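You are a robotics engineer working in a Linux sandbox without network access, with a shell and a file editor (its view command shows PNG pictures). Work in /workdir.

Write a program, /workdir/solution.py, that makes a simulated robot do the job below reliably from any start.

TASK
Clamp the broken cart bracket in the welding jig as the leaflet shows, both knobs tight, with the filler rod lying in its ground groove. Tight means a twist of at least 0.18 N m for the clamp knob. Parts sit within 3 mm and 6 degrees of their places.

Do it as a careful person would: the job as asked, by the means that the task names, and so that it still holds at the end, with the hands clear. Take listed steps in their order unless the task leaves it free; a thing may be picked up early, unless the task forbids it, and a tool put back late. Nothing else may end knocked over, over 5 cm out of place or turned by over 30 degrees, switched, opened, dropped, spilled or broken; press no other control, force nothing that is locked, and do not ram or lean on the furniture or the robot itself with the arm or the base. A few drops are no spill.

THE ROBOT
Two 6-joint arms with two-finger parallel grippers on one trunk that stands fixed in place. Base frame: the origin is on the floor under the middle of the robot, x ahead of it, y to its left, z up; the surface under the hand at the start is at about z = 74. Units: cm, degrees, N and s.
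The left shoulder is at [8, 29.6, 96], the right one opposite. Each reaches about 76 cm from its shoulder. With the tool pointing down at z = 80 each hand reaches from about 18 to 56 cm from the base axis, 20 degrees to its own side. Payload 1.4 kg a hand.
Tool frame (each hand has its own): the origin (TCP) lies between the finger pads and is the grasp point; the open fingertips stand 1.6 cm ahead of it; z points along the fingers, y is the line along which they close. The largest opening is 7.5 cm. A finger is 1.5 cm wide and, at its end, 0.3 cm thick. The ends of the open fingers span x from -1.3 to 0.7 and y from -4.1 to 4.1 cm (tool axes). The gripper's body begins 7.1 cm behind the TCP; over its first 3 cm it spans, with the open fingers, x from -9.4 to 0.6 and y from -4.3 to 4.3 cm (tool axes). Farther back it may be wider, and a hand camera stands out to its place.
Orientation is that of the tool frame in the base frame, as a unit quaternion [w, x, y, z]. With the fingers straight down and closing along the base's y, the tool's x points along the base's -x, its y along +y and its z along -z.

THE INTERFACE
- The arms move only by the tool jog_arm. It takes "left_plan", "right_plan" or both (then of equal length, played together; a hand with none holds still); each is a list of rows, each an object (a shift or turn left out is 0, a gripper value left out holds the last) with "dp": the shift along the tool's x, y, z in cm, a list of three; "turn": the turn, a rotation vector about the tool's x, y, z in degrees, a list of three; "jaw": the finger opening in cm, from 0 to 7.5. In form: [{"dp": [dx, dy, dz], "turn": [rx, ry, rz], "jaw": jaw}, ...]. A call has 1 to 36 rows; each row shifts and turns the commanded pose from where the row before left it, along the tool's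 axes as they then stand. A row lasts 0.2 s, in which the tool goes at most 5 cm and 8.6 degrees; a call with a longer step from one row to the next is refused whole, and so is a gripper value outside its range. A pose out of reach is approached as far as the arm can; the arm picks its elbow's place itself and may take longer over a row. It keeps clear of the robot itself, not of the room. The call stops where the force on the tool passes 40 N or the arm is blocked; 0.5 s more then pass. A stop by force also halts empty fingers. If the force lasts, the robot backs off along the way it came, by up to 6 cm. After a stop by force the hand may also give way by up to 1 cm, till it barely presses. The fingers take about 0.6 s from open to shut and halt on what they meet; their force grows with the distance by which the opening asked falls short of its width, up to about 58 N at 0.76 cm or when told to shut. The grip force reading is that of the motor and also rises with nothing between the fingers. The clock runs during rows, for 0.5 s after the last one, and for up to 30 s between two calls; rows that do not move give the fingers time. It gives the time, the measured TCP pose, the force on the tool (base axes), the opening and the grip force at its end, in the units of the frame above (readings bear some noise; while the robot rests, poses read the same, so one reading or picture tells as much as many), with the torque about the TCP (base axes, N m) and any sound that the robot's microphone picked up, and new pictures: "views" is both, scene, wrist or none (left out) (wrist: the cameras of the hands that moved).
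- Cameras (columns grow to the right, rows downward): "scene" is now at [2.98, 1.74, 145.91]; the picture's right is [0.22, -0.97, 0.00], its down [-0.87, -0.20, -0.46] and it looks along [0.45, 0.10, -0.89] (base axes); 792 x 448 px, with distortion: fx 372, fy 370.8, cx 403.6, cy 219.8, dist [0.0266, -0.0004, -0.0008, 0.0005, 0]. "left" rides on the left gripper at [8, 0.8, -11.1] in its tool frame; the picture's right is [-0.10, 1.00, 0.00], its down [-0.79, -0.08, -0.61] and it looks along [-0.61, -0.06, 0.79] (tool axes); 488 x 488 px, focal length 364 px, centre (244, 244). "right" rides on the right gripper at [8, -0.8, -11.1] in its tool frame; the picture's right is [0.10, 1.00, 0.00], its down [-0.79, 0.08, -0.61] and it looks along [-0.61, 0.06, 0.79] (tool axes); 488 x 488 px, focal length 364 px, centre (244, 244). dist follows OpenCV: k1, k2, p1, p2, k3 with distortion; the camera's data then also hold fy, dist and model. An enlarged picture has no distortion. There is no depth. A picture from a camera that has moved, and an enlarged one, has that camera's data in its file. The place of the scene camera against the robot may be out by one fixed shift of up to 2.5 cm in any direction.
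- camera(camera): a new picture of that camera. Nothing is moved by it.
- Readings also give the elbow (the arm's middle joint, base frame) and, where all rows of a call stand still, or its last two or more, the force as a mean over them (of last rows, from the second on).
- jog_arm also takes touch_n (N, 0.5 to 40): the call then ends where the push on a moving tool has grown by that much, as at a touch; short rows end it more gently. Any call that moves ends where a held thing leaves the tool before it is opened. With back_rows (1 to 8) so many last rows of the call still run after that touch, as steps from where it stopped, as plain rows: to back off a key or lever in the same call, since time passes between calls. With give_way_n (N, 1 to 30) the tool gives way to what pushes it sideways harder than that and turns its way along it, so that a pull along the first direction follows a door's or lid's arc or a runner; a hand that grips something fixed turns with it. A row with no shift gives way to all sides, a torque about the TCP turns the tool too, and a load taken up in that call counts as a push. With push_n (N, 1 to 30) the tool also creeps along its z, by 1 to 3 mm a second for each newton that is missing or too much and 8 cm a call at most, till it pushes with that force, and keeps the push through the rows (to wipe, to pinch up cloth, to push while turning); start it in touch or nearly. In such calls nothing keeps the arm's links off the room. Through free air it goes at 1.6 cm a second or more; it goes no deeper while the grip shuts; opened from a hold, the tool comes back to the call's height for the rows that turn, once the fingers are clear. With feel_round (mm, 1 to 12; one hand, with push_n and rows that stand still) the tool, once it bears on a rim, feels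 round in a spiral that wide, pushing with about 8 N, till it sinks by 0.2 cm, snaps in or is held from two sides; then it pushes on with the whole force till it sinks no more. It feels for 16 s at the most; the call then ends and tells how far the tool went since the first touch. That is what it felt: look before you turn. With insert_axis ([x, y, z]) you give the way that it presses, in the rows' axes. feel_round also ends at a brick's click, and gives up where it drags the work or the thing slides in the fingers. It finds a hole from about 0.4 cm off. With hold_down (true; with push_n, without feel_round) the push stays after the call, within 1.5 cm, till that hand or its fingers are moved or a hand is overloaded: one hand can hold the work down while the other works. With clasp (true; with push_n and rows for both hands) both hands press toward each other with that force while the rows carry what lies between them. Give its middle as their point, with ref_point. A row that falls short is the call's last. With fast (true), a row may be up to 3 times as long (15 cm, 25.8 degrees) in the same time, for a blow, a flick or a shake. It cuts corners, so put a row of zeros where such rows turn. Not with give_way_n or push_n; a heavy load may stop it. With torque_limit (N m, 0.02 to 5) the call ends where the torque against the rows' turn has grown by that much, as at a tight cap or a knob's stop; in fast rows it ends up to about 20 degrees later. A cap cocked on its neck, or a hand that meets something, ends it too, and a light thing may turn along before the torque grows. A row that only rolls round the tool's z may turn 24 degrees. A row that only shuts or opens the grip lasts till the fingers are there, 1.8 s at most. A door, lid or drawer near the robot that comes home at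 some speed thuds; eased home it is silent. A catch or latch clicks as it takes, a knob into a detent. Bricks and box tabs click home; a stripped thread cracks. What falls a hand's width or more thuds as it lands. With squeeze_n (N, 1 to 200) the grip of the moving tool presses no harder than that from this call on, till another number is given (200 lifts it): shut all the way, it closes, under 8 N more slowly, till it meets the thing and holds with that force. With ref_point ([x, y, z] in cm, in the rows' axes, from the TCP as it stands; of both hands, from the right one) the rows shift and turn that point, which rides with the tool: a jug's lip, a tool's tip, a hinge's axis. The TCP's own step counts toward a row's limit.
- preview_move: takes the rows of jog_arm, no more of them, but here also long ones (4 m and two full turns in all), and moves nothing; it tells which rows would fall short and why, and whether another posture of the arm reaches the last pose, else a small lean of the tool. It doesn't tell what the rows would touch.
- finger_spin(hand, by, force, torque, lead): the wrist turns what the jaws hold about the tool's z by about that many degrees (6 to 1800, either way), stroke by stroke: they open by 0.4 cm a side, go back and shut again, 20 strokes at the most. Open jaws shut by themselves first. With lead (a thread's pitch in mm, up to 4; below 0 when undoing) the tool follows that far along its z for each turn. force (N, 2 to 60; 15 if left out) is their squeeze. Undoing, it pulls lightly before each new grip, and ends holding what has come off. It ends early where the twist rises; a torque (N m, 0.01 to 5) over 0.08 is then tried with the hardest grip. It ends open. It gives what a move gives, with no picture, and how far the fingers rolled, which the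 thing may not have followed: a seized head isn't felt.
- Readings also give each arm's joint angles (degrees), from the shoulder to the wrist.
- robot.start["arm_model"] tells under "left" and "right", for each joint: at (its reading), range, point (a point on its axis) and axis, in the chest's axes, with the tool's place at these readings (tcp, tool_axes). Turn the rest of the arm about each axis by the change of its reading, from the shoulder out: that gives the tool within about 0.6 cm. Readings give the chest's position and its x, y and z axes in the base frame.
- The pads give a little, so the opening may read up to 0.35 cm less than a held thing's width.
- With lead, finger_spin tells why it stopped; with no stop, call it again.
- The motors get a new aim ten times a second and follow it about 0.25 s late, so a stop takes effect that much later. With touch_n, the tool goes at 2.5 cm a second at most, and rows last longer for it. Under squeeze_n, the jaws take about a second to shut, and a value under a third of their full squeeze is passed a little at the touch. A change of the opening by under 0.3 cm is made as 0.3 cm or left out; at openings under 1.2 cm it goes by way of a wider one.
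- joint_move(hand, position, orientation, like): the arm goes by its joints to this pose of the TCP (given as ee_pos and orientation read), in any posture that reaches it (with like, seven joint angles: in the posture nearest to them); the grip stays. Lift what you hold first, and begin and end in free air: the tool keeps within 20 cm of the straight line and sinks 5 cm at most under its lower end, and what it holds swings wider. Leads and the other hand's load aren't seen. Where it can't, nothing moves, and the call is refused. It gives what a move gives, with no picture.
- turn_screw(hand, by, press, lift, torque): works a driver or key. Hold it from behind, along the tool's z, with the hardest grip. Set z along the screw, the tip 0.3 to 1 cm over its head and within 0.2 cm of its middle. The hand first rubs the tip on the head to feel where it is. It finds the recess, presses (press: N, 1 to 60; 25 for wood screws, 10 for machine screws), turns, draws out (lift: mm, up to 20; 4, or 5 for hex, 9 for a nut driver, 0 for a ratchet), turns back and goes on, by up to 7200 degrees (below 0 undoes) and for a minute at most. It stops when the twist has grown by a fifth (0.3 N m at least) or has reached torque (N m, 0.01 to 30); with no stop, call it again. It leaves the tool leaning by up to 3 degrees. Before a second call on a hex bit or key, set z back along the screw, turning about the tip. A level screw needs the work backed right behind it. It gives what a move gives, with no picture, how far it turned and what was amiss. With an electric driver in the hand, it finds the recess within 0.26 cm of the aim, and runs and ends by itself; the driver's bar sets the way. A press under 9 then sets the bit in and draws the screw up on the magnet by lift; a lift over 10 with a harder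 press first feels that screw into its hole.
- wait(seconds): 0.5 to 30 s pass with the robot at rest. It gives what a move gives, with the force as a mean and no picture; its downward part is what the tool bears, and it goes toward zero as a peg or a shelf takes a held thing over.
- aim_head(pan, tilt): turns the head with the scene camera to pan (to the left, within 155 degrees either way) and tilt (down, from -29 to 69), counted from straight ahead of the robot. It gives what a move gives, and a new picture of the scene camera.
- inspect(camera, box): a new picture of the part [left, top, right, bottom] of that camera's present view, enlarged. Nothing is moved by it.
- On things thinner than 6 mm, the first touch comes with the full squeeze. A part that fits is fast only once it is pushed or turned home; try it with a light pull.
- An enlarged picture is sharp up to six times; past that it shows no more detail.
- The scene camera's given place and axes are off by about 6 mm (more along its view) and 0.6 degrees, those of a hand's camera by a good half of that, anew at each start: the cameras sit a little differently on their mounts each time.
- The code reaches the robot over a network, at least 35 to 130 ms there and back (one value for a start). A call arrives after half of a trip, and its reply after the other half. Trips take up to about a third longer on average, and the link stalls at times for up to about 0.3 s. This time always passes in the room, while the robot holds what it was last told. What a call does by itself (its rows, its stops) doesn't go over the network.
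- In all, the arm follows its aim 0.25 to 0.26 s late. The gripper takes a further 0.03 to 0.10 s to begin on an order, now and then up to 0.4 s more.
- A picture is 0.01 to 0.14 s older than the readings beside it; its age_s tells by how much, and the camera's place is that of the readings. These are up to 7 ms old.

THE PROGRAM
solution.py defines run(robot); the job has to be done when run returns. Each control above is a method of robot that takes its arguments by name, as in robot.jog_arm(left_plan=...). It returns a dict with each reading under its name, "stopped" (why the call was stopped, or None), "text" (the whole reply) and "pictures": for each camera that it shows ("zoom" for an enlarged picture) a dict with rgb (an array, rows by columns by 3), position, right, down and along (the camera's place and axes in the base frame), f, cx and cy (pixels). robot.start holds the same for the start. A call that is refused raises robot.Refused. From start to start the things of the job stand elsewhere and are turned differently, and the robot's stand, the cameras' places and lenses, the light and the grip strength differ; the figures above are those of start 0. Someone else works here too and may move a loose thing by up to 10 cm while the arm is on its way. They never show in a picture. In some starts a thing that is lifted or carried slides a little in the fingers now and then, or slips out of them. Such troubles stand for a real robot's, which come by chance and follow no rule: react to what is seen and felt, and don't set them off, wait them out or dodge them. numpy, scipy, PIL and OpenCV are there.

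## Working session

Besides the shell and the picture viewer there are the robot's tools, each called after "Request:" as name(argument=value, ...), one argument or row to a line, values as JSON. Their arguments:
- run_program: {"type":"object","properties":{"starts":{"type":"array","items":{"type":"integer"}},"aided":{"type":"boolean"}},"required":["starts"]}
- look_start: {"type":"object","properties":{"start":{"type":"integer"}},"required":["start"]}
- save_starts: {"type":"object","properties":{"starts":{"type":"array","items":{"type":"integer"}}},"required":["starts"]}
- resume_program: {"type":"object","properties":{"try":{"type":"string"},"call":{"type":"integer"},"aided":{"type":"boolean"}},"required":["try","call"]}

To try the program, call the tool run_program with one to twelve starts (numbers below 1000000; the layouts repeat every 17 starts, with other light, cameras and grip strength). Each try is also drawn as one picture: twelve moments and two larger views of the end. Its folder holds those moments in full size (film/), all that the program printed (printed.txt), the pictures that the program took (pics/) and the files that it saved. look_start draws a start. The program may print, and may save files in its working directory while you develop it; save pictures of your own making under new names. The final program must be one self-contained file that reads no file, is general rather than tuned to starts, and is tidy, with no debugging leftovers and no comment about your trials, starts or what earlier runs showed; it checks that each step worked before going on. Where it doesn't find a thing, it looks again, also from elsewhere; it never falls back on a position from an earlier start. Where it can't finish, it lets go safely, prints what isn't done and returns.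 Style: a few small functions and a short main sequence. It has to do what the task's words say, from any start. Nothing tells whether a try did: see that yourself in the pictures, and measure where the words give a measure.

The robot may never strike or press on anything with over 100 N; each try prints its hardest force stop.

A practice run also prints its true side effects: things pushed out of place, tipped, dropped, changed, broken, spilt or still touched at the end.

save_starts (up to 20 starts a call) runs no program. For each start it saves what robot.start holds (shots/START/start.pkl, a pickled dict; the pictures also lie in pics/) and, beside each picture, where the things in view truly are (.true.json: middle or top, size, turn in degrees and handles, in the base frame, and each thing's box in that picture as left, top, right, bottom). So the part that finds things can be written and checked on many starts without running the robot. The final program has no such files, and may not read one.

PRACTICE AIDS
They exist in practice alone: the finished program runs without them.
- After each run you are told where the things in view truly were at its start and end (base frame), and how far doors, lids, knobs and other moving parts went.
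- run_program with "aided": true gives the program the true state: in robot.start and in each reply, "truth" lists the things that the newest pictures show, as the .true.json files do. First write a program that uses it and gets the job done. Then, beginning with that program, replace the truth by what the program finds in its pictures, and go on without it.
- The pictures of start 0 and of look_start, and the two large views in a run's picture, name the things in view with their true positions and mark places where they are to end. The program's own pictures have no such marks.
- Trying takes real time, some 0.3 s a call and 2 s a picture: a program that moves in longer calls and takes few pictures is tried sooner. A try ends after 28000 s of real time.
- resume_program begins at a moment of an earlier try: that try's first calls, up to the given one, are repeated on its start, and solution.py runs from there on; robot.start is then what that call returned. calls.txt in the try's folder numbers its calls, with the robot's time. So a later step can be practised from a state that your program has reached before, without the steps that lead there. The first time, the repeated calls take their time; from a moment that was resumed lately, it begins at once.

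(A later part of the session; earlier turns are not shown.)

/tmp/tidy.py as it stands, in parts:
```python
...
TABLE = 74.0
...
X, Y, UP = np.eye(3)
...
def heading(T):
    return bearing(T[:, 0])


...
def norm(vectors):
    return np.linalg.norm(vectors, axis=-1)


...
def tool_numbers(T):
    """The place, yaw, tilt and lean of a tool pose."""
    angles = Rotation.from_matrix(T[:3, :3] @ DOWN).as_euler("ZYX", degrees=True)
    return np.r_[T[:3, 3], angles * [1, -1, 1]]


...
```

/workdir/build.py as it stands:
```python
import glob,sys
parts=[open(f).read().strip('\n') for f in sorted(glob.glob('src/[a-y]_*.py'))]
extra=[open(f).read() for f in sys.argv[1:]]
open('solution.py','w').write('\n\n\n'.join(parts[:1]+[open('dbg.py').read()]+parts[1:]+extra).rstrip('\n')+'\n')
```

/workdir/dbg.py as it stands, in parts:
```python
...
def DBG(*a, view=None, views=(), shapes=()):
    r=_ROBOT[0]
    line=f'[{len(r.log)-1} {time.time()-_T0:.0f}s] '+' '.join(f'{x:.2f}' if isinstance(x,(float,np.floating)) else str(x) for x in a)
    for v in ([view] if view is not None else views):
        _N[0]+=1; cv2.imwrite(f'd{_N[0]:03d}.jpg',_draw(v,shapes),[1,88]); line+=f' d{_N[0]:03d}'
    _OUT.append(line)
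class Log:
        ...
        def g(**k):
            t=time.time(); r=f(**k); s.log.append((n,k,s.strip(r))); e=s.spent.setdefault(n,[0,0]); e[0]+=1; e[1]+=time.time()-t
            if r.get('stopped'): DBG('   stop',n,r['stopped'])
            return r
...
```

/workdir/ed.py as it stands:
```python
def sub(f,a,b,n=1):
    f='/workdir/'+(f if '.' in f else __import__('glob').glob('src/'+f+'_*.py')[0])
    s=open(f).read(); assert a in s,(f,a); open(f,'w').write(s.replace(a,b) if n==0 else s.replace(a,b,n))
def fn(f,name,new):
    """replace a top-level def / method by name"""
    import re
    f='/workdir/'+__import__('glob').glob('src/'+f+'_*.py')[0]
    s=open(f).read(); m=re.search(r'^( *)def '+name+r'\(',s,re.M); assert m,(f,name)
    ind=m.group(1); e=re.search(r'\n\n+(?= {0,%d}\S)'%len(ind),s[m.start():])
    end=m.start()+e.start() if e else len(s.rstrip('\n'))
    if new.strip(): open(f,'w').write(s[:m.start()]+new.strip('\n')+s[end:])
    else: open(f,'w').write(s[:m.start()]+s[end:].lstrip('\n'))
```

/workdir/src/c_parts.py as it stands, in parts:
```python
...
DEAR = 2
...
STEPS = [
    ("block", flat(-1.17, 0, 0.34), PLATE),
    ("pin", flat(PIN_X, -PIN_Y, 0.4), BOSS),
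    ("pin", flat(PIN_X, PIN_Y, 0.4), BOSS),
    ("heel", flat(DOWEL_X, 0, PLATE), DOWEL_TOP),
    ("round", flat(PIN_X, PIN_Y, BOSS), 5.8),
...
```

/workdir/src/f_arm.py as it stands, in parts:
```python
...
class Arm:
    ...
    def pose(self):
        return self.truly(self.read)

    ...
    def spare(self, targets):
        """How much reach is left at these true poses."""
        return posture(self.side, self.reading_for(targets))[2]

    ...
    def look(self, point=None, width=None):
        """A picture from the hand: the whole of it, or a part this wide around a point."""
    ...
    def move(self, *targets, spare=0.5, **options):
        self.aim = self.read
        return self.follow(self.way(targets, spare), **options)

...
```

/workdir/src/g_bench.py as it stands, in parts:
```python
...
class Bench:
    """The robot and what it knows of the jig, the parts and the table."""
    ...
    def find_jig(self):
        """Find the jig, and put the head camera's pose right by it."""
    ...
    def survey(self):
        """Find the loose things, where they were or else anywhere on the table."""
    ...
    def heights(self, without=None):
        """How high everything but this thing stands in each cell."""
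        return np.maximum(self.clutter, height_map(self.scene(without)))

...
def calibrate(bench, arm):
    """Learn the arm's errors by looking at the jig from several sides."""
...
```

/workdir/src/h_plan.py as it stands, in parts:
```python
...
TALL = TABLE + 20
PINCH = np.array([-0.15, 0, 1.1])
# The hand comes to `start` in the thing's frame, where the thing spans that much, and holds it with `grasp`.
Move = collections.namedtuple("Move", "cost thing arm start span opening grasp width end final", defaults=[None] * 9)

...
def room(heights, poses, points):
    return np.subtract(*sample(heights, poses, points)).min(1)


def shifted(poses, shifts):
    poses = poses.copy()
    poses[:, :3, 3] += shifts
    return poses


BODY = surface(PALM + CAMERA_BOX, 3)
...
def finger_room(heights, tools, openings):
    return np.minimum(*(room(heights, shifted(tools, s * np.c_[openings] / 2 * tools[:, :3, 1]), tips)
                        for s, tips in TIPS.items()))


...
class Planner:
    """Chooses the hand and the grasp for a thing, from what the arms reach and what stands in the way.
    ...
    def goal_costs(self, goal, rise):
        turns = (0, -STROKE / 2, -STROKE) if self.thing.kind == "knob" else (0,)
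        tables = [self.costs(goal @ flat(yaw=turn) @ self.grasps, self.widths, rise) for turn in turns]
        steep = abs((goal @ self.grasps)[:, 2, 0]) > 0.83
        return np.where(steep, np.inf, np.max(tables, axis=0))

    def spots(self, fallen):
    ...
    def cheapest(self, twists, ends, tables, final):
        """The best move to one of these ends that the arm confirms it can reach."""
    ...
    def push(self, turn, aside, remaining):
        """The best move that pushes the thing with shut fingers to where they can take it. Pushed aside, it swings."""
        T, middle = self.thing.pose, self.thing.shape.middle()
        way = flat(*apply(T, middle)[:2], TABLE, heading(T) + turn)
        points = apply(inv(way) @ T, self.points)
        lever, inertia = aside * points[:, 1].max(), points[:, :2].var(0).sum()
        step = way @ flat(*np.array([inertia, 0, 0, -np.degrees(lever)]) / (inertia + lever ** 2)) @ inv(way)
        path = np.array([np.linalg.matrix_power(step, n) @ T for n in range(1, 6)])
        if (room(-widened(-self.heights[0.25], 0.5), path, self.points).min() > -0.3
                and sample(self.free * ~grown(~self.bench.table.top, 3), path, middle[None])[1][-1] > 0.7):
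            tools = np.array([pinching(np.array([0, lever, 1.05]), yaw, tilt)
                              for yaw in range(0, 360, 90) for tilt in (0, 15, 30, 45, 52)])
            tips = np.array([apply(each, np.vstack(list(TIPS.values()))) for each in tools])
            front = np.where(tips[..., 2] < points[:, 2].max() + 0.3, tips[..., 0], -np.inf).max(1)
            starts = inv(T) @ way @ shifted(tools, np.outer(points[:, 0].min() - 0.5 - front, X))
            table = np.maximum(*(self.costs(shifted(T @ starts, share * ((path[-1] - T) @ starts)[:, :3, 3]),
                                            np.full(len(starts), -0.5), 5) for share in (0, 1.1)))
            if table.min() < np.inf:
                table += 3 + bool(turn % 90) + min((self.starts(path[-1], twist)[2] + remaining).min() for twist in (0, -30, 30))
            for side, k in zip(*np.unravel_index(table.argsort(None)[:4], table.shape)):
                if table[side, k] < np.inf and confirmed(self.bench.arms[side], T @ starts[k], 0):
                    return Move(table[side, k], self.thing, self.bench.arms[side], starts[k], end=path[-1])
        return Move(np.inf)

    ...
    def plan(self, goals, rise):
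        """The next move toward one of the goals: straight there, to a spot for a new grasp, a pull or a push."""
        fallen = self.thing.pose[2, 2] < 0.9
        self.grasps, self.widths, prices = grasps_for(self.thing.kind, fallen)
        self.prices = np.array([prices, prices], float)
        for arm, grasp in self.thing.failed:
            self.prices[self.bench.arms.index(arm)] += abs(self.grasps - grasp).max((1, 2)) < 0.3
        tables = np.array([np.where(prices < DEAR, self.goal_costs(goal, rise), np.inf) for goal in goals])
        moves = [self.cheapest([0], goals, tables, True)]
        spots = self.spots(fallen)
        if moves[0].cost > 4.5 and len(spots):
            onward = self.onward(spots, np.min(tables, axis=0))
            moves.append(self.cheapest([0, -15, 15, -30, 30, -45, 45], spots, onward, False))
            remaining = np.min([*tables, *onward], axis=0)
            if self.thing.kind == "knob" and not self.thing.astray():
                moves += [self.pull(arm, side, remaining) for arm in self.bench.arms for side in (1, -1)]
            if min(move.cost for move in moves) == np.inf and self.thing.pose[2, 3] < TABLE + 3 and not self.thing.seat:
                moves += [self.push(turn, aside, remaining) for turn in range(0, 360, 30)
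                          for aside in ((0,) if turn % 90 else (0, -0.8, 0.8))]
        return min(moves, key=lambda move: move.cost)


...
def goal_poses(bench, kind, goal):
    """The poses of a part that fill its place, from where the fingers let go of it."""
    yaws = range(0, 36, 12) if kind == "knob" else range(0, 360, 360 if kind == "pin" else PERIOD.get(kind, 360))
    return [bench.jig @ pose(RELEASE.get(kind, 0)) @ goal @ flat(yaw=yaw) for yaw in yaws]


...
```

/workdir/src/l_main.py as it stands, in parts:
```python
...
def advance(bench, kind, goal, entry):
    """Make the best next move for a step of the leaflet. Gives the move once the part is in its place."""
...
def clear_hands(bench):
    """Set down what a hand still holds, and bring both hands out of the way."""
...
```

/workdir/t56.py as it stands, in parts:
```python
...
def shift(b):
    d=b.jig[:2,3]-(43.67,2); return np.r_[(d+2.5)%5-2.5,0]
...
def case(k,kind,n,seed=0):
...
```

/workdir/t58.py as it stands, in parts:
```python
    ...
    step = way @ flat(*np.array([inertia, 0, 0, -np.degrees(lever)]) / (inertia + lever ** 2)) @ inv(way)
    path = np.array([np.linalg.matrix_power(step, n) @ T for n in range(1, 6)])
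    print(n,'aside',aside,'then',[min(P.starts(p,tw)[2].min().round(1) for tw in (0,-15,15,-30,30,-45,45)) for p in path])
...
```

```bash
cd /workdir && python3 - <<'E'
from ed import *
sub('h','for n in range(1, 6)])','for n in range(1, 4 if aside else 6)])')
sub('h','for tilt in (0, 15, 30, 45, 52)])','for tilt in (0, 15, 30, 40, 45, 50)])')
sub('h','for twist in (0, -30, 30))','for twist in TWISTS)')
sub('h','self.cheapest([0, -15, 15, -30, 30, -45, 45], spots','self.cheapest(TWISTS, spots')
sub('h','PINCH = np.array([-0.15, 0, 1.1])\n','PINCH = np.array([-0.15, 0, 1.1])\nTWISTS = (0, -15, 15, -30, 30, -45, 45)\n')
E
(OMP_NUM_THREADS=1 python3 t56.py 13:heel > v/mc1.txt 2>&1 &) ; OMP_NUM_THREADS=1 timeout 560 python3 t56.py 10:heel > v/mc2.txt 2>&1 ; cat v/mc1.txt v/mc2.txt; cat x11.py
```

```text
13 heel 043_start285 INF 2 [0]r55:5.4 [1]r55:7.4 [2]r55:7.0 [3]INF [4]r55:7.6 [5]r55:7.1 [6]r30:11.0>l50:8.8 [7]r55:7.1 [8]r30:11.2>l50:8.9 [9]r30:10.7>l50:8.4 [10]r55:7.5 [11]INF [12]r55:7.1 [13]r30:11.0>l50:8.8 [14]r55:6.6 [15]r25:10.1>l50:7.9 [16]r55:7.4 [17]r30:10.9>l50:8.7 [18]r30:10.8>l50:8.5 [19]r30:10.6>l50:8.3 [20]r30:10.9>l50:8.7 [21]r55:8.4 [22]r50:16.2>l55:8.8 [23]r55:8.2 [24]r25:9.6>l50:7.5 [25]r55:7.3 [26]r20:9.7>r55:7.7 [27]r55:8.2 [28]r30:10.5>l50:8.3 [29]r55:8.7 [30]r55:7.0 [31]r55:6.8 [32]r55:8.1 [33]r55:8.5 [34]r25:14.7>r10T15:12.1>l55:8.0 [35]r55:8.8 [36]r55:7.7 [37]r30:10.7>l50:8.5 [38]r55:8.2 [39]r55:7.4 [40]r55:6.8 [41]r25:9.8>l50:7.6
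10 heel 043_start282 INF 0 [0]r45T45:9.4>r35:0.5 [1]r45T45:12.8>r40:0.8 [2]r50T45:11.4>r35:0.9 [3]PUSHr[ 1.2 -0.3]-21t45:16.0>r50T45:11.7>r40:2.1 [4]r50T45:13.3>r40:0.9 [5]r50T45:11.9>r35:0.9 [6]PUSHr[ 1.2 -0.4]-21t45:14.5>r50T45:10.6>r40:1.5 [7]r50T45:11.6>r35:0.9 [8]PUSHr[ 1.2 -0.4]-21t45:15.3>r50T45:10.9>r40:1.6 [9]PUSHr[ 1.2 -0.4]-21t45:15.4>r50T45:11.0>r40:1.6 [10]r50T45:13.3>r35:1.2 [11]PUSHr[ 1.2 -0.3]-21t45:16.4>r50T45:12.9>r40:2.1 [12]r45T45:11.9>r35:0.8 [13]r58T45:17.2>r40:1.8 [14]r50T45:10.8>r35:0.8 [15]r58T45:16.1>r40:1.4 [16]r50T45:12.8>r35:1.1 [17]PUSHr[ 1.2 -0.4]-21t45:14.8>r50T45:11.5>r40:1.5 [18]PUSHr[ 1.2 -0.3]-21t45:15.8>r50T45:12.2>r40:1.7 [19]PUSHr[ 1.2 -0.3]-21t45:15.9>r50T45:12.3>r40:1.7 [20]PUSHr[ 1.2 -0.3]-21t45:15.4>r50T45:12.0>r40:1.6 [21]r50T45:14.2>r35:1.4 [22]PUSHr[ 1.2 -0.4]-21t45:17.1>r50T45:12.1>r40:2.2 [23]r50T45:13.9>r35:1.4 [24]r50T45:15.1>r40:1.1 [25]r50T45:12.2>r35:1.0 [26]r50T45:13.5>r40:0.9 [27]r50T45:13.7>r40:1.0 [28]PUSHr[ 1.2 -0.4]-21t45:16.1>r50T45:12.3>r40:1.7 [29]r58T45:14.4>r40:1.2 [30]r45T45:11.9>r35:0.8 [31]r45T45:11.4>r35:0.7 [32]r50T45:13.8>r35:1.4 [33]r50T45:14.5>r40:1.0 [34]PUSHr[ 1.2 -0.3]-21t45:16.3>r50T45:13.0>r40:2.1 [35]r50T45:14.6>r35:1.6 [36]r50T45:13.5>r35:1.2 [37]PUSHr[ 1.2 -0.4]-21t45:14.7>r50T45:10.7>r40:1.6 [38]r50T45:13.7>r35:1.4 [39]r45T45:12.8>r40:0.8 [40]r50T45:11.1>r35:0.8 [41]r58T45:15.4>r40:1.3
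_candidates = candidates
_FAR = []
def candidates(bench, kind):
    things = _candidates(bench, kind)
    if kind == "knob":
        if not _FAR:
            _FAR.append(max(things, key=lambda t: t.pose[0, 3]))
        return [t for t in things if t is _FAR[0]] or things
    return things

@logged
def run(robot):
    bench = Bench(robot)
    for arm in bench.arms:
        arm.move(arm.home, rest=4)
    bench.find_jig()
    for arm in bench.arms:
        calibrate(bench, arm)
    carry_out(bench, *STEPS[3])
    bring_in(bench, *STEPS[9])
```

```bash
cd /workdir && cat > t59.py <<'E'
from t56 import *
k,kind=13,'heel'
for n in (3,11,22,34,0):
  b,far,step=case(k,kind,n); print(n,names[n],[a.errors[[1,2,3,13,14,15]] for a in b.arms], b.jig[:3,3], shift(b))
  goals=goal_poses(b,kind,step[1]); rise=step[2]+1.5+TABLE-goals[0][2,3]
  P=Planner(b,far); P.plan(goals,rise)
  for arm in b.arms:
    t=np.vstack([g@P.grasps for g in goals]); pr=np.tile(P.prices[0],len(goals))
    sp=np.minimum(arm.spare(t),arm.spare(shifted(t,rise*UP))); sp[pr>=DEAR]=-99
    for i in np.argsort(-sp)[:4]: print('   ',arm.name,sp[i].round(2),arm.spare(t[i]).round(2),tool_numbers(t[i]),room(P.heights[0.75],t[[i]],BODY),finger_room(P.heights[0.25],t[[i]],np.array([2.1])))
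E
python3 t59.py; grep -h "STEP heel" $(for r in runs/0[34]*_start*; do s=${r#*start}; [ $((s%17)) = 13 ] && [ -f $r/dbg.txt ] && echo $r/dbg.txt; done) | cut -c1-170
```

```text
3 035_start122 [array([-0.15, -1.  , -1.54, -1.65,  1.83,  0.31]), array([-0.58, -0.4 , -5.22, -2.49,  1.43,  0.63])] [53.56  3.73 74.  ] [-0.11  1.73  0.  ]
    left 0.61 1.13 [ 58.22   9.28  78.19 -89.61  58.     0.  ] [1.93] [1.2]
    left 0.61 1.13 [ 58.22   9.28  78.19 -89.61  58.     0.  ] [1.93] [1.2]
    left 0.49 0.99 [ 58.24   6.78  78.19 -89.61  58.     0.  ] [1.93] [-0.14]
    left 0.49 0.99 [ 58.24   6.78  78.19 -89.61  58.     0.  ] [1.93] [-0.14]
    right -0.83 -0.4 [58.3  -1.75 78.19 90.39 58.   -0.  ] [1.93] [1.2]
    right -0.83 -0.4 [58.3  -1.75 78.19 90.39 58.   -0.  ] [1.93] [1.2]
    right -1.15 -0.74 [58.28  0.75 78.19 90.39 58.   -0.  ] [1.93] [-1.36]
    right -1.15 -0.74 [58.28  0.75 78.19 90.39 58.   -0.  ] [1.93] [-1.36]
11 036_start122 [array([-0.09, -0.98, -1.58, -1.68,  1.81,  0.31]), array([-0.59, -0.32, -5.28, -2.52,  1.46,  0.67])] [53.56  3.73 74.  ] [-0.11  1.73  0.  ]
    left 0.59 1.11 [ 58.22   9.28  78.19 -89.61  58.     0.  ] [1.93] [1.2]
    left 0.59 1.11 [ 58.22   9.28  78.19 -89.61  58.     0.  ] [1.93] [1.2]
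    left 0.47 0.97 [ 58.24   6.78  78.19 -89.61  58.     0.  ] [1.93] [-0.14]
    left 0.47 0.97 [ 58.24   6.78  78.19 -89.61  58.     0.  ] [1.93] [-0.14]
    right -0.85 -0.42 [58.3  -1.75 78.19 90.39 58.   -0.  ] [1.93] [1.2]
    right -0.85 -0.42 [58.3  -1.75 78.19 90.39 58.   -0.  ] [1.93] [1.2]
    right -1.16 -0.75 [58.28  0.75 78.19 90.39 58.   -0.  ] [1.93] [-1.36]
    right -1.16 -0.75 [58.28  0.75 78.19 90.39 58.   -0.  ] [1.93] [-1.36]
22 042_start258 [array([ 0.01, -0.94, -1.86, -1.43,  2.05,  0.42]), array([-0.78,  0.12, -6.08, -2.56,  1.51,  0.91])] [53.56  3.73 74.  ] [-0.11  1.73  0.  ]
    left 0.82 1.32 [ 58.22   9.28  78.19 -89.61  58.     0.  ] [1.93] [1.2]
    left 0.82 1.32 [ 58.22   9.28  78.19 -89.61  58.     0.  ] [1.93] [1.2]
    left 0.68 1.16 [ 58.24   6.78  78.19 -89.61  58.     0.  ] [1.93] [-0.14]
    left 0.68 1.16 [ 58.24   6.78  78.19 -89.61  58.     0.  ] [1.93] [-0.14]
    right -0.86 -0.45 [58.3  -1.75 78.19 90.39 58.   -0.  ] [1.93] [1.2]
    right -0.86 -0.45 [58.3  -1.75 78.19 90.39 58.   -0.  ] [1.93] [1.2]
    right -1.16 -0.78 [58.28  0.75 78.19 90.39 58.   -0.  ] [1.93] [-1.36]
    right -1.16 -0.78 [58.28  0.75 78.19 90.39 58.   -0.  ] [1.93] [-1.36]
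34 043_start275 [array([ 0.6 , -0.73, -2.17, -1.31,  2.24,  0.78]), array([-1.27,  0.09, -5.07, -2.43,  1.81,  0.46])] [53.56  3.73 74.  ] [-0.11  1.73  0.  ]
    left 1.0 1.46 [ 58.22   9.28  78.19 -89.61  58.     0.  ] [1.93] [1.2]
    left 1.0 1.46 [ 58.22   9.28  78.19 -89.61  58.     0.  ] [1.93] [1.2]
    left 0.85 1.29 [ 58.24   6.78  78.19 -89.61  58.     0.  ] [1.93] [-0.14]
    left 0.85 1.29 [ 58.24   6.78  78.19 -89.61  58.     0.  ] [1.93] [-0.14]
    right -0.8 -0.34 [58.3  -1.75 78.19 90.39 58.   -0.  ] [1.93] [1.2]
    right -0.8 -0.34 [58.3  -1.75 78.19 90.39 58.   -0.  ] [1.93] [1.2]
    right -1.09 -0.66 [58.28  0.75 78.19 90.39 58.   -0.  ] [1.93] [-1.36]
    right -1.09 -0.66 [58.28  0.75 78.19 90.39 58.   -0.  ] [1.93] [-1.36]
0 035_start106 [array([ 1.25, -0.26, -2.65, -1.31,  1.84,  0.91]), array([0.85, 0.68, 4.39, 2.34, 1.1 , 0.62])] [53.56  3.73 74.  ] [-0.11  1.73  0.  ]
    left 0.98 1.42 [ 58.22   9.28  78.19 -89.61  58.     0.  ] [1.93] [1.2]
    left 0.98 1.42 [ 58.22   9.28  78.19 -89.61  58.     0.  ] [1.93] [1.2]
    left 0.86 1.28 [ 58.24   6.78  78.19 -89.61  58.     0.  ] [1.93] [-0.14]
    left 0.86 1.28 [ 58.24   6.78  78.19 -89.61  58.     0.  ] [1.93] [-0.14]
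    right 3.74 4.19 [58.3  -1.75 78.19 90.39 58.   -0.  ] [1.93] [1.2]
    right 3.74 4.19 [58.3  -1.75 78.19 90.39 58.   -0.  ] [1.93] [1.2]
    right 3.37 3.8 [58.28  0.75 78.19 90.39 58.   -0.  ] [1.93] [-1.36]
    right 3.37 3.8 [58.28  0.75 78.19 90.39 58.   -0.  ] [1.93] [-1.36]
[169 271s] STEP heel right 9.00 [ 55.57 -27.58  76.91  36.21  30.    -0.  ] [38.16 11.91 76.9  30.   30.    0.  ] twist 0.00 [-0.    0.68  2.9 ] 3.38
[196 303s] STEP heel left 6.76 [36.35 10.74 76.6  30.27 55.   -0.  ] [ 58.48   4.94  78.25 -89.53  55.     0.  ] twist 0.00 [0.   2.99 2.6 ] 3.38
[185 331s] STEP heel right 8.86 [ 56.46 -27.44  76.93  36.21  25.    -0.  ] [39.48 -5.8  76.92 30.   25.    0.  ] twist 0.00 [-0.    0.6   2.92] 3.38
[212 365s] STEP heel left 6.77 [37.69 -7.15 76.69 30.3  50.    0.  ] [ 59.32   4.97  78.33 -89.59  50.     0.  ] twist 0.00 [0.   2.94 2.68] 3.38
[283 482s] STEP heel right 9.16 [ 56.   -27.85  76.91  36.17  30.    -0.  ] [38.66 11.66 76.9  30.   30.    0.  ] twist 0.00 [-0.    0.68  2.9 ] 3.38
[310 518s] STEP heel left 6.93 [36.77 10.46 76.6  30.69 55.   -0.  ] [ 58.94   4.64  78.25 -89.6   55.     0.  ] twist 0.00 [0.   2.99 2.6 ] 3.38
[262 434s] STEP heel right 8.94 [ 56.46 -27.44  76.94  36.21  25.    -0.  ] [39.48 -5.8  76.92 30.   25.    0.  ] twist 0.00 [-0.    0.6   2.92] 3.38
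[290 466s] STEP heel left 6.84 [37.77 -7.06 76.69 30.26 50.    0.  ] [ 59.32   4.97  78.33 -89.59  50.     0.  ] twist 0.00 [0.   2.94 2.68] 3.38
[326 565s] STEP heel right 22.51 [53.28  3.43 78.02 88.6  50.   -0.  ] [ 37.61  -5.38  76.94 150.   -40.    -0.  ] twist 15.00 [ 0.74 -3.06  1.4 ] 5.31
[368 662s] STEP heel left 6.93 [ 39.23  -4.68  79.    60.31 -35.     0.  ] [ 59.35   1.03  78.11 -89.59  55.     0.  ] twist 0.00 [ 0.   -1.    2.46] 3.38
[266 432s] STEP heel right 8.85 [ 56.   -27.85  76.91  36.17  30.    -0.  ] [38.66 11.66 76.9  30.   30.    0.  ] twist 0.00 [-0.    0.68  2.9 ] 3.38
[294 467s] STEP heel left 6.62 [36.89 10.6  76.68 30.61 50.   -0.  ] [ 58.94   4.59  78.33 -89.6   50.     0.  ] twist 0.00 [0.   2.94 2.68] 3.38
[201 339s] STEP heel right 9.14 [ 56.76 -24.98  76.93  36.06  25.    -0.  ] [39.4  -3.   76.92  0.   25.   -0.  ] twist 0.00 [-0.    0.6   2.92] 3.38
[229 373s] STEP heel left 7.03 [37.18 -3.4  76.6  -0.41 55.   -0.  ] [ 59.68   7.46  78.25 -89.68  55.    -0.  ] twist 0.00 [0.   2.99 2.6 ] 3.38
[188 331s] STEP heel right 7.77 [ 53.49 -27.75  76.94  35.19  25.    -0.  ] [ 49.23 -16.95  76.92 -30.    25.     0.  ] twist 0.00 [-0.    0.6   2.92] 3.38
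[216 362s] STEP heel left 5.68 [ 47.53 -15.82  76.68 -30.17  50.    -0.  ] [ 56.92   4.61  78.33 -90.58  50.     0.  ] twist 0.00 [0.   2.94 2.68] 3.38
[175 260s] STEP heel right 8.86 [ 56.46 -27.44  76.93  36.21  25.    -0.  ] [39.48 -5.8  76.92 30.   25.    0.  ] twist 0.00 [-0.    0.6   2.92] 3.38
[203 291s] STEP heel left 6.77 [37.76 -7.03 76.69 30.43 50.    0.  ] [ 59.32   4.97  78.33 -89.59  50.    -0.  ] twist 0.00 [0.   2.94 2.68] 3.38
[252 535s] STEP heel right 8.43 [ 56.75 -27.98  76.94  36.38  25.    -0.  ] [39.4  -6.25 76.92  0.   25.   -0.  ] twist 0.00 [-0.    0.6   2.92] 3.38
[280 576s] STEP heel left 6.34 [36.88 -6.21 76.68  0.31 50.   -0.  ] [ 59.52   4.46  78.33 -89.41  50.     0.  ] twist 0.00 [0.   2.94 2.68] 3.38
[250 500s] STEP heel right 8.92 [ 55.94 -26.07  76.91  36.2   30.    -0.  ] [37.91 13.16 76.9  30.   30.    0.  ] twist 0.00 [-0.    0.68  2.9 ] 3.38
[278 538s] STEP heel left 6.71 [39.65 13.84 76.6  30.14 55.   -0.  ] [ 58.9    2.45  78.25 -89.63  55.     0.  ] twist 0.00 [ 0.   -1.01  2.6 ] 3.38
[255 537s] STEP heel right 7.72 [ 56.78 -26.5   76.94  35.43  25.    -0.  ] [39.4  -4.5  76.92  0.   25.   -0.  ] twist 0.00 [-0.    0.6   2.92] 3.38
[283 576s] STEP heel left 5.62 [37.26 -4.57 76.68  0.11 50.   -0.  ] [ 60.08   5.87  78.33 -90.35  50.     0.  ] twist 0.00 [0.   2.94 2.68] 3.38
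[279 536s] STEP heel right 9.09 [ 54.63 -27.74  76.91  36.08  30.    -0.  ] [37.16 11.66 76.9  30.   30.    0.  ] twist 0.00 [-0.    0.68  2.9 ] 3.38
[307 577s] STEP heel left 6.87 [39.1  12.38 76.6  29.58 55.   -0.  ] [ 57.65   0.76  78.25 -89.7   55.     0.  ] twist 0.00 [ 0.   -1.01  2.6 ] 3.38
[50 182s] STEP heel right 7.76 [ 56.72 -27.97  76.93  36.32  25.    -0.  ] [39.48 -6.55 76.92 30.   25.    0.  ] twist 0.00 [-0.    0.6   2.92] 3.38
[78 218s] STEP heel left 5.66 [37.87 -7.66 76.69 30.37 50.   -0.  ] [ 59.48   4.44  78.33 -89.43  50.    -0.  ] twist 0.00 [0.   2.94 2.68] 3.38
[50 180s] STEP heel right 9.45 [ 55.92 -26.06  76.9   36.12  30.    -0.  ] [ 56.16 -18.16  76.9  -30.    30.     0.  ] twist 0.00 [-0.    0.68  2.9 ] 3.38
[77 215s] STEP heel left 7.36 [ 52.61 -15.66  76.68 -29.75  50.     0.  ] [ 58.85   8.9   78.33 -89.61  50.     0.  ] twist 0.00 [-0.    5.44  2.68] 3.38
[50 177s] STEP heel right 7.87 [ 56.79 -26.51  76.93  35.43  25.    -0.  ] [39.4  -4.5  76.92  0.   25.   -0.  ] twist 0.00 [-0.    0.6   2.92] 3.38
[81 214s] STEP heel left 7.07 [40.98 -4.68 76.6   0.05 55.   -0.  ] [ 60.06   1.92  78.25 -90.34  55.    -0.  ] twist 0.00 [ 0.   -1.01  2.6 ] 3.38
[50 176s] STEP heel right 8.67 [ 54.71 -27.71  76.93  36.08  25.    -0.  ] [ 49.15 -16.75  76.92   0.    25.    -0.  ] twist 0.00 [-0.    0.6   2.92] 3.38
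[78 213s] STEP heel left 6.65 [ 44.65 -16.68  76.68   0.1   50.     0.  ] [ 57.62   7.21  78.33 -89.71  50.    -0.  ] twist 0.00 [-0.    5.44  2.68] 3.38
[50 136s] STEP heel right 7.57 [ 56.71 -27.96  76.93  36.35  25.    -0.  ] [39.48 -6.3  76.92 30.   25.    0.  ] twist 0.00 [-0.    0.6   2.92] 3.38
[79 181s] STEP heel left 5.48 [37.29 -7.66 76.69 30.09 50.   -0.  ] [ 59.46   4.43  78.33 -89.41  50.     0.  ] twist 0.00 [0.   2.94 2.68] 3.38
[50 140s] STEP heel right 9.46 [ 55.92 -26.06  76.9   36.12  30.    -0.  ] [ 56.16 -18.16  76.9  -30.    30.     0.  ] twist 0.00 [-0.    0.68  2.9 ] 3.38
[77 181s] STEP heel left 7.36 [ 52.43 -15.83  76.68 -30.22  50.    -0.  ] [ 58.85   8.9   78.33 -89.61  50.    -0.  ] twist 0.00 [-0.    5.44  2.68] 3.38
[180 445s] STEP heel left 8.79 [ 52.94 -16.29  76.68 -30.22  50.     0.  ] [ 58.85   8.9   78.33 -89.61  50.    -0.  ] twist 0.00 [-0.    5.44  2.68] 3.38
[50 138s] STEP heel right 7.79 [ 56.79 -26.51  76.93  35.43  25.    -0.  ] [39.4  -4.5  76.92  0.   25.   -0.  ] twist 0.00 [-0.    0.6   2.92] 3.38
[78 181s] STEP heel left 5.69 [37.03 -4.71 76.68  0.28 50.   -0.  ] [ 60.08   5.88  78.33 -90.34  50.     0.  ] twist 0.00 [0.   2.94 2.68] 3.38
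[50 137s] STEP heel right 8.61 [ 54.71 -27.7   76.93  36.08  25.    -0.  ] [ 49.15 -16.75  76.92   0.    25.    -0.  ] twist 0.00 [-0.    0.6   2.92] 3.38
[78 180s] STEP heel left 6.56 [ 44.55 -16.65  76.68   0.19  50.     0.  ] [ 57.62   7.21  78.33 -89.7   50.     0.  ] twist 0.00 [-0.    5.44  2.68] 3.38
[262 441s] STEP heel right 8.63 [ 56.74 -27.98  76.94  36.36  25.    -0.  ] [39.48  9.45 76.92 30.   25.    0.  ] twist 0.00 [-0.    0.6   2.92] 3.38
[290 480s] STEP heel left 6.46 [37.55  8.44 76.69 30.13 50.    0.  ] [ 59.51   4.46  78.33 -89.41  50.     0.  ] twist 0.00 [0.   2.94 2.68] 3.38
[263 525s] STEP heel right 8.42 [ 56.17 -28.    76.91  35.47  30.    -0.  ] [38.66 11.41 76.9  30.   30.    0.  ] twist 0.00 [-0.    0.68  2.9 ] 3.38
[291 565s] STEP heel left 6.21 [36.96 10.09 76.68 30.41 50.    0.  ] [ 59.51   4.42  78.33 -90.29  50.    -0.  ] twist 0.00 [0.   2.94 2.68] 3.38
[165 281s] STEP heel right 8.64 [ 55.29 -25.73  76.91  36.12  30.    -0.  ] [37.16 13.41 76.9  30.   30.    0.  ] twist 0.00 [-0.    0.68  2.9 ] 3.38
[193 311s] STEP heel left 6.42 [35.23 12.01 76.68 30.21 50.   -0.  ] [ 58.24   6.7   78.33 -89.61  50.     0.  ] twist 0.00 [0.   2.94 2.68] 3.38
```

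```bash
cd /workdir && python3 - <<'E'
from ed import *
sub('h','''        steep = abs((goal @ self.grasps)[:, 2, 0]) > 0.83
        return np.where(steep, np.inf, np.max(tables, axis=0))
''','''        steep = abs((goal @ self.grasps)[:, 2, 0]) > 0.83
        return np.max(tables, axis=0) + 10 * steep
''')
E
cat > x13.py <<'E'
_candidates, _cheapest, _push = candidates, Planner.cheapest, push
_FAR, _PUSHED = [], []
def candidates(bench, kind):
    things = _candidates(bench, kind)
    if not _FAR:
        _FAR.append(max(things, key=lambda t: min(norm(t.pose[:3, 3] - a.base) for a in bench.arms)))
    DBG('POSE', _FAR[0].pose[:3, 3], heading(_FAR[0].pose))
    return [t for t in things if t is _FAR[0]] or things
def cheapest(self, *a):
    return _cheapest(self, *a) if _PUSHED else Move(np.inf)
Planner.cheapest = cheapest
def push(bench, move):
    _PUSHED.append(1)
    DBG('PUSHING to', move.end[:3, 3], heading(move.end))
    _push(bench, move)
    DBG('PUSHED', tool_numbers(move.arm.pose), move.arm.force, view=move.arm.look())
_plan_push = Planner.push
Planner.push = lambda self, turn, aside, remaining: _plan_push(self, turn, aside, remaining) if aside or _PUSHED else Move(np.inf)

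@logged
def run(robot):
    bench = Bench(robot)
    for arm in bench.arms:
        arm.move(arm.home, rest=4)
    bench.find_jig()
    for arm in bench.arms:
        calibrate(bench, arm)
    bench.survey()
    far = max((t for t in bench.things if t.kind in ("heel", "strap", "square") and t.seen), key=lambda t: min(norm(t.pose[:3, 3] - a.base) for a in bench.arms))
    step = [s for s in STEPS if s[0] == far.kind][0]
    for _ in range(4):
        try:
            advance(bench, *step)
        except Trouble as trouble:
            DBG('TROUBLE', trouble)
            clear_hands(bench)
        if min(norm((far.pose[:3, 3] - a.base)[:2]) for a in bench.arms) < 52:
            break
E
python3 build.py x13.py
```

```text
(no output)
```

Request:
run_program(
  starts=[282,112,281,263,262],
)

```text
start 282: the program ran to its end; ended at 185 s after 131 calls; force stops 0; side effects: none; picture: runs/044_start282/film.png
truly, at the start (base frame, cm): backing block middle [31.6, 8.5, 75.0], turned 62.0 degrees; heel bar middle [68.2, -35.8, 75.4], turned 81.0 degrees; locating pin middle [55.8, 24.7, 77.2], turned -103.0 degrees; locating pin middle [54.8, 20.5, 77.2], turned -103.0 degrees; round bracket half middle [32.9, 24.5, 75.0], turned 105.0 degrees; square bracket half middle [53.7, -29.7, 75.0], turned 59.0 degrees; clamp strap middle [44.8, 41.3, 74.5], turned -96.0 degrees; clamp strap middle [53.7, 14.6, 74.5], turned -84.0 degrees; filler rod middle [35.3, -15.5, 75.6], turned -68.0 degrees; clamp knob middle [35.8, -7.6, 75.1], turned 141.0 degrees; clamp knob middle [42.8, -33.2, 75.1], turned -99.0 degrees; drink holder middle [32.5, -53.8, 76.8], turned -90.0 degrees; console lid middle [41.5, -49.5, 75.2], turned -90.0 degrees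; ball cup middle [49.5, -45.5, 75.1], turned -90.0 degrees; ball cup middle [49.5, -52.1, 75.1], turned -90.0 degrees; stem cap middle [31.5, -65.5, 74.7], turned -90.0 degrees
truly, at the end (base frame, cm): backing block middle [31.6, 8.5, 75.0], turned 62.0 degrees; heel bar middle [36.3, 0.7, 75.4], turned -119.0 degrees; locating pin middle [55.8, 24.7, 77.2], turned -103.0 degrees; locating pin middle [54.8, 20.5, 77.2], turned -103.0 degrees; round bracket half middle [32.9, 24.5, 75.0], turned 105.0 degrees; square bracket half middle [53.7, -29.7, 75.0], turned 59.0 degrees; clamp strap middle [44.8, 41.3, 74.5], turned -96.0 degrees; clamp strap middle [53.7, 14.6, 74.5], turned -84.0 degrees; filler rod middle [35.3, -15.5, 75.6], turned -68.0 degrees; clamp knob middle [35.8, -7.6, 75.1], turned 141.0 degrees; clamp knob middle [42.8, -33.2, 75.1], turned -99.0 degrees; rod rest middle [35.3, -15.5, 74.8], turned -68.0 degrees; drink holder middle [32.5, -53.8, 76.8], turned -90.0 degrees; console lid middle [41.5, -49.5, 75.2], turned -90.0 degrees; ball cup middle [49.5, -45.5, 75.1], turned -90.0 degrees

start 112: the program ran to its end; ended at 203 s after 142 calls; force stops 0; side effects: none; picture: runs/044_start112/film.png
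truly, at the start (base frame, cm): backing block middle [31.6, 8.5, 75.0], turned 62.0 degrees; locating pin middle [55.8, 24.7, 77.2], turned -103.0 degrees; locating pin middle [54.8, 20.5, 77.2], turned -103.0 degrees; round bracket half middle [32.9, 24.5, 75.0], turned 105.0 degrees; square bracket half middle [53.7, -29.7, 75.0], turned 59.0 degrees; clamp strap middle [44.8, 41.3, 74.5], turned -96.0 degrees; clamp strap middle [53.7, 14.6, 74.5], turned -84.0 degrees; filler rod middle [35.3, -15.5, 75.6], turned -68.0 degrees; clamp knob middle [35.8, -7.6, 75.1], turned 141.0 degrees; clamp knob middle [42.8, -33.2, 75.1], turned -99.0 degrees; rod rest middle [35.3, -15.5, 74.8], turned -68.0 degrees; pin block middle [55.3, 22.6, 75.1], turned -103.0 degrees
truly, at the end (base frame, cm): backing block middle [31.6, 8.5, 75.0], turned 62.0 degrees; heel bar middle [74.5, -35.4, 75.4], turned 76.0 degrees; locating pin middle [55.8, 24.7, 77.2], turned -103.0 degrees; locating pin middle [54.8, 20.5, 77.2], turned -103.0 degrees; round bracket half middle [32.9, 24.5, 75.0], turned 105.0 degrees; square bracket half middle [53.7, -29.7, 75.0], turned 59.0 degrees; clamp strap middle [44.8, 41.3, 74.5], turned -96.0 degrees; clamp strap middle [53.7, 14.6, 74.5], turned -84.0 degrees; filler rod middle [35.3, -15.5, 75.6], turned -68.0 degrees; clamp knob middle [35.8, -7.6, 75.1], turned 141.0 degrees; clamp knob middle [42.8, -33.2, 75.1], turned -99.0 degrees; rod rest middle [35.3, -15.5, 74.8], turned -68.0 degrees; drink holder middle [32.5, -53.8, 76.8], turned -90.0 degrees; console lid middle [41.5, -49.5, 75.2], turned -90.0 degrees; ball cup middle [49.5, -45.5, 75.1], turned -90.0 degrees

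start 281: the program ran to its end; ended at 161 s after 115 calls; force stops 0; side effects: none; picture: runs/044_start281/film.png
truly, at the start (base frame, cm): backing block middle [54.7, -2.6, 75.0], turned 31.0 degrees; heel bar middle [52.5, -41.4, 75.4], turned -21.0 degrees; locating pin middle [42.8, 17.4, 77.2], turned -66.0 degrees; locating pin middle [44.6, 13.4, 77.2], turned -66.0 degrees; round bracket half middle [33.6, 24.2, 75.0], turned -3.0 degrees; square bracket half middle [28.9, -36.1, 75.0], turned 160.0 degrees; clamp strap middle [64.3, 17.1, 74.5], turned -14.0 degrees; clamp strap middle [28.9, 13.4, 74.5], turned -153.0 degrees; filler rod middle [40.3, -32.9, 75.6], turned -59.0 degrees; clamp knob middle [26.2, -15.9, 75.1], turned 27.0 degrees; clamp knob middle [45.4, -26.2, 75.1], turned -98.0 degrees; rod rest middle [40.3, -32.9, 74.8], turned -59.0 degrees; pin block middle [43.7, 15.4, 75.1], turned -66.0 degrees
truly, at the end (base frame, cm): backing block middle [54.7, -2.6, 75.0], turned 31.0 degrees; heel bar middle [52.5, -41.4, 75.4], turned -21.0 degrees; locating pin middle [42.8, 17.4, 77.2], turned -66.0 degrees; locating pin middle [44.6, 13.4, 77.2], turned -66.0 degrees; round bracket half middle [33.6, 24.2, 75.0], turned -3.0 degrees; square bracket half middle [28.9, -36.1, 75.0], turned 160.0 degrees; clamp strap middle [45.3, -3.8, 76.1], turned -91.0 degrees; clamp strap middle [28.9, 13.4, 74.5], turned -153.0 degrees; filler rod middle [40.3, -32.9, 75.6], turned -59.0 degrees; clamp knob middle [26.2, -15.9, 75.1], turned 27.0 degrees; clamp knob middle [45.4, -26.2, 75.1], turned -98.0 degrees; rod rest middle [40.3, -32.9, 74.8], turned -59.0 degrees; drink holder middle [27.5, -58.8, 76.8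], turned -90.0 degrees; pin block middle [43.7, 15.4, 75.1], turned -66.0 degrees; console lid middle [36.5, -54.5, 75.2], turned -90.0 degrees; ball cup middle [44.5, -50.5, 75.1], turned -90.0 degrees

start 263: the program ran to its end; ended at 149 s after 117 calls; force stops 0; side effects: none; picture: runs/044_start263/film.png
truly, at the start (base frame, cm): backing block middle [60.4, 22.3, 75.0], turned 121.0 degrees; heel bar middle [63.8, -17.6, 75.4], turned -94.0 degrees; locating pin middle [53.4, 35.9, 77.2], turned -90.0 degrees; locating pin middle [53.4, 31.5, 77.2], turned -90.0 degrees; round bracket half middle [40.8, 30.0, 75.0], turned 165.0 degrees; square bracket half middle [61.7, -2.9, 75.0], turned -62.0 degrees; clamp strap middle [31.6, 44.6, 74.5], turned 85.0 degrees; clamp strap middle [51.6, 47.0, 74.5], turned 111.0 degrees; filler rod middle [37.1, -18.0, 75.6], turned -52.0 degrees; clamp knob middle [47.6, -19.6, 75.1], turned -123.0 degrees; rod rest middle [37.1, -18.0, 74.8], turned -52.0 degrees; pin block middle [53.4, 33.7, 75.1], turned -90.0 degrees
truly, at the end (base frame, cm): backing block middle [60.4, 22.3, 75.0], turned 121.0 degrees; heel bar middle [63.8, -17.6, 75.4], turned -94.0 degrees; locating pin middle [53.4, 35.9, 77.2], turned -90.0 degrees; locating pin middle [53.4, 31.5, 77.2], turned -90.0 degrees; round bracket half middle [40.8, 30.0, 75.0], turned 165.0 degrees; square bracket half middle [47.8, -3.5, 77.2], turned -89.0 degrees; clamp strap middle [31.6, 44.6, 74.5], turned 85.0 degrees; clamp strap middle [51.6, 47.0, 74.5], turned 111.0 degrees; filler rod middle [37.1, -18.0, 75.6], turned -52.0 degrees; clamp knob middle [62.9, -33.2, 75.1], turned -101.0 degrees; clamp knob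 middle [47.6, -19.6, 75.1], turned -123.0 degrees; drink holder middle [32.5, -48.8, 76.8], turned -90.0 degrees; rod rest middle [37.1, -18.0, 74.8], turned -52.0 degrees; console lid middle [41.5, -44.5, 75.2], turned -90.0 degrees; ball cup middle [49.5, -40.5, 75.1], turned -90.0 degrees; pin block middle [53.4, 33.7, 75.1], turned -90.0 degrees

start 262: the program ran to its end; ended at 141 s after 97 calls; force stops 0; side effects: none; picture: runs/044_start262/film.png
truly, at the start (base frame, cm): backing block middle [39.3, 11.4, 75.0], turned 173.0 degrees; heel bar middle [50.5, -29.6, 75.4], turned 6.0 degrees; round bracket half middle [45.9, 24.3, 75.0], turned -77.0 degrees; square bracket half middle [62.0, -28.0, 75.0], turned -95.0 degrees; clamp strap middle [34.4, 21.3, 74.5], turned -85.0 degrees; clamp strap middle [36.0, -6.4, 74.5], turned 53.0 degrees; filler rod middle [38.4, -15.8, 75.6], turned -113.0 degrees; clamp knob middle [32.0, 7.0, 75.1], turned -83.0 degrees; clamp knob middle [30.0, -13.4, 75.1], turned -164.0 degrees; rod rest middle [38.3, -15.8, 74.8], turned -113.0 degrees; pin block middle [56.1, 31.4, 75.1], turned -91.0 degrees
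truly, at the end (base frame, cm): backing block middle [39.3, 11.4, 75.0], turned 173.0 degrees; heel bar middle [50.5, -29.6, 75.4], turned 6.0 degrees; locating pin middle [56.2, 33.6, 77.2], turned -91.0 degrees; locating pin middle [56.1, 29.2, 77.2], turned -91.0 degrees; round bracket half middle [45.9, 24.3, 75.0], turned -77.0 degrees; square bracket half middle [41.6, -34.4, 75.0], turned 156.0 degrees; clamp strap middle [34.4, 21.3, 74.5], turned -85.0 degrees; clamp strap middle [36.0, -6.4, 74.5], turned 53.0 degrees; filler rod middle [38.4, -15.8, 75.6], turned -113.0 degrees; clamp knob middle [32.0, 7.0, 75.1], turned -83.0 degrees; clamp knob middle [30.0, -13.4, 75.1], turned -164.0 degrees; rod rest middle [38.3, -15.8, 74.8], turned -113.0 degrees; drink holder middle [32.5, -53.8, 76.8], turned -90.0 degrees; console lid middle [41.5, -49.5, 75.2], turned -90.0 degrees; ball cup middle [49.5, -45.5, 75.1], turned -90.0 degrees
```

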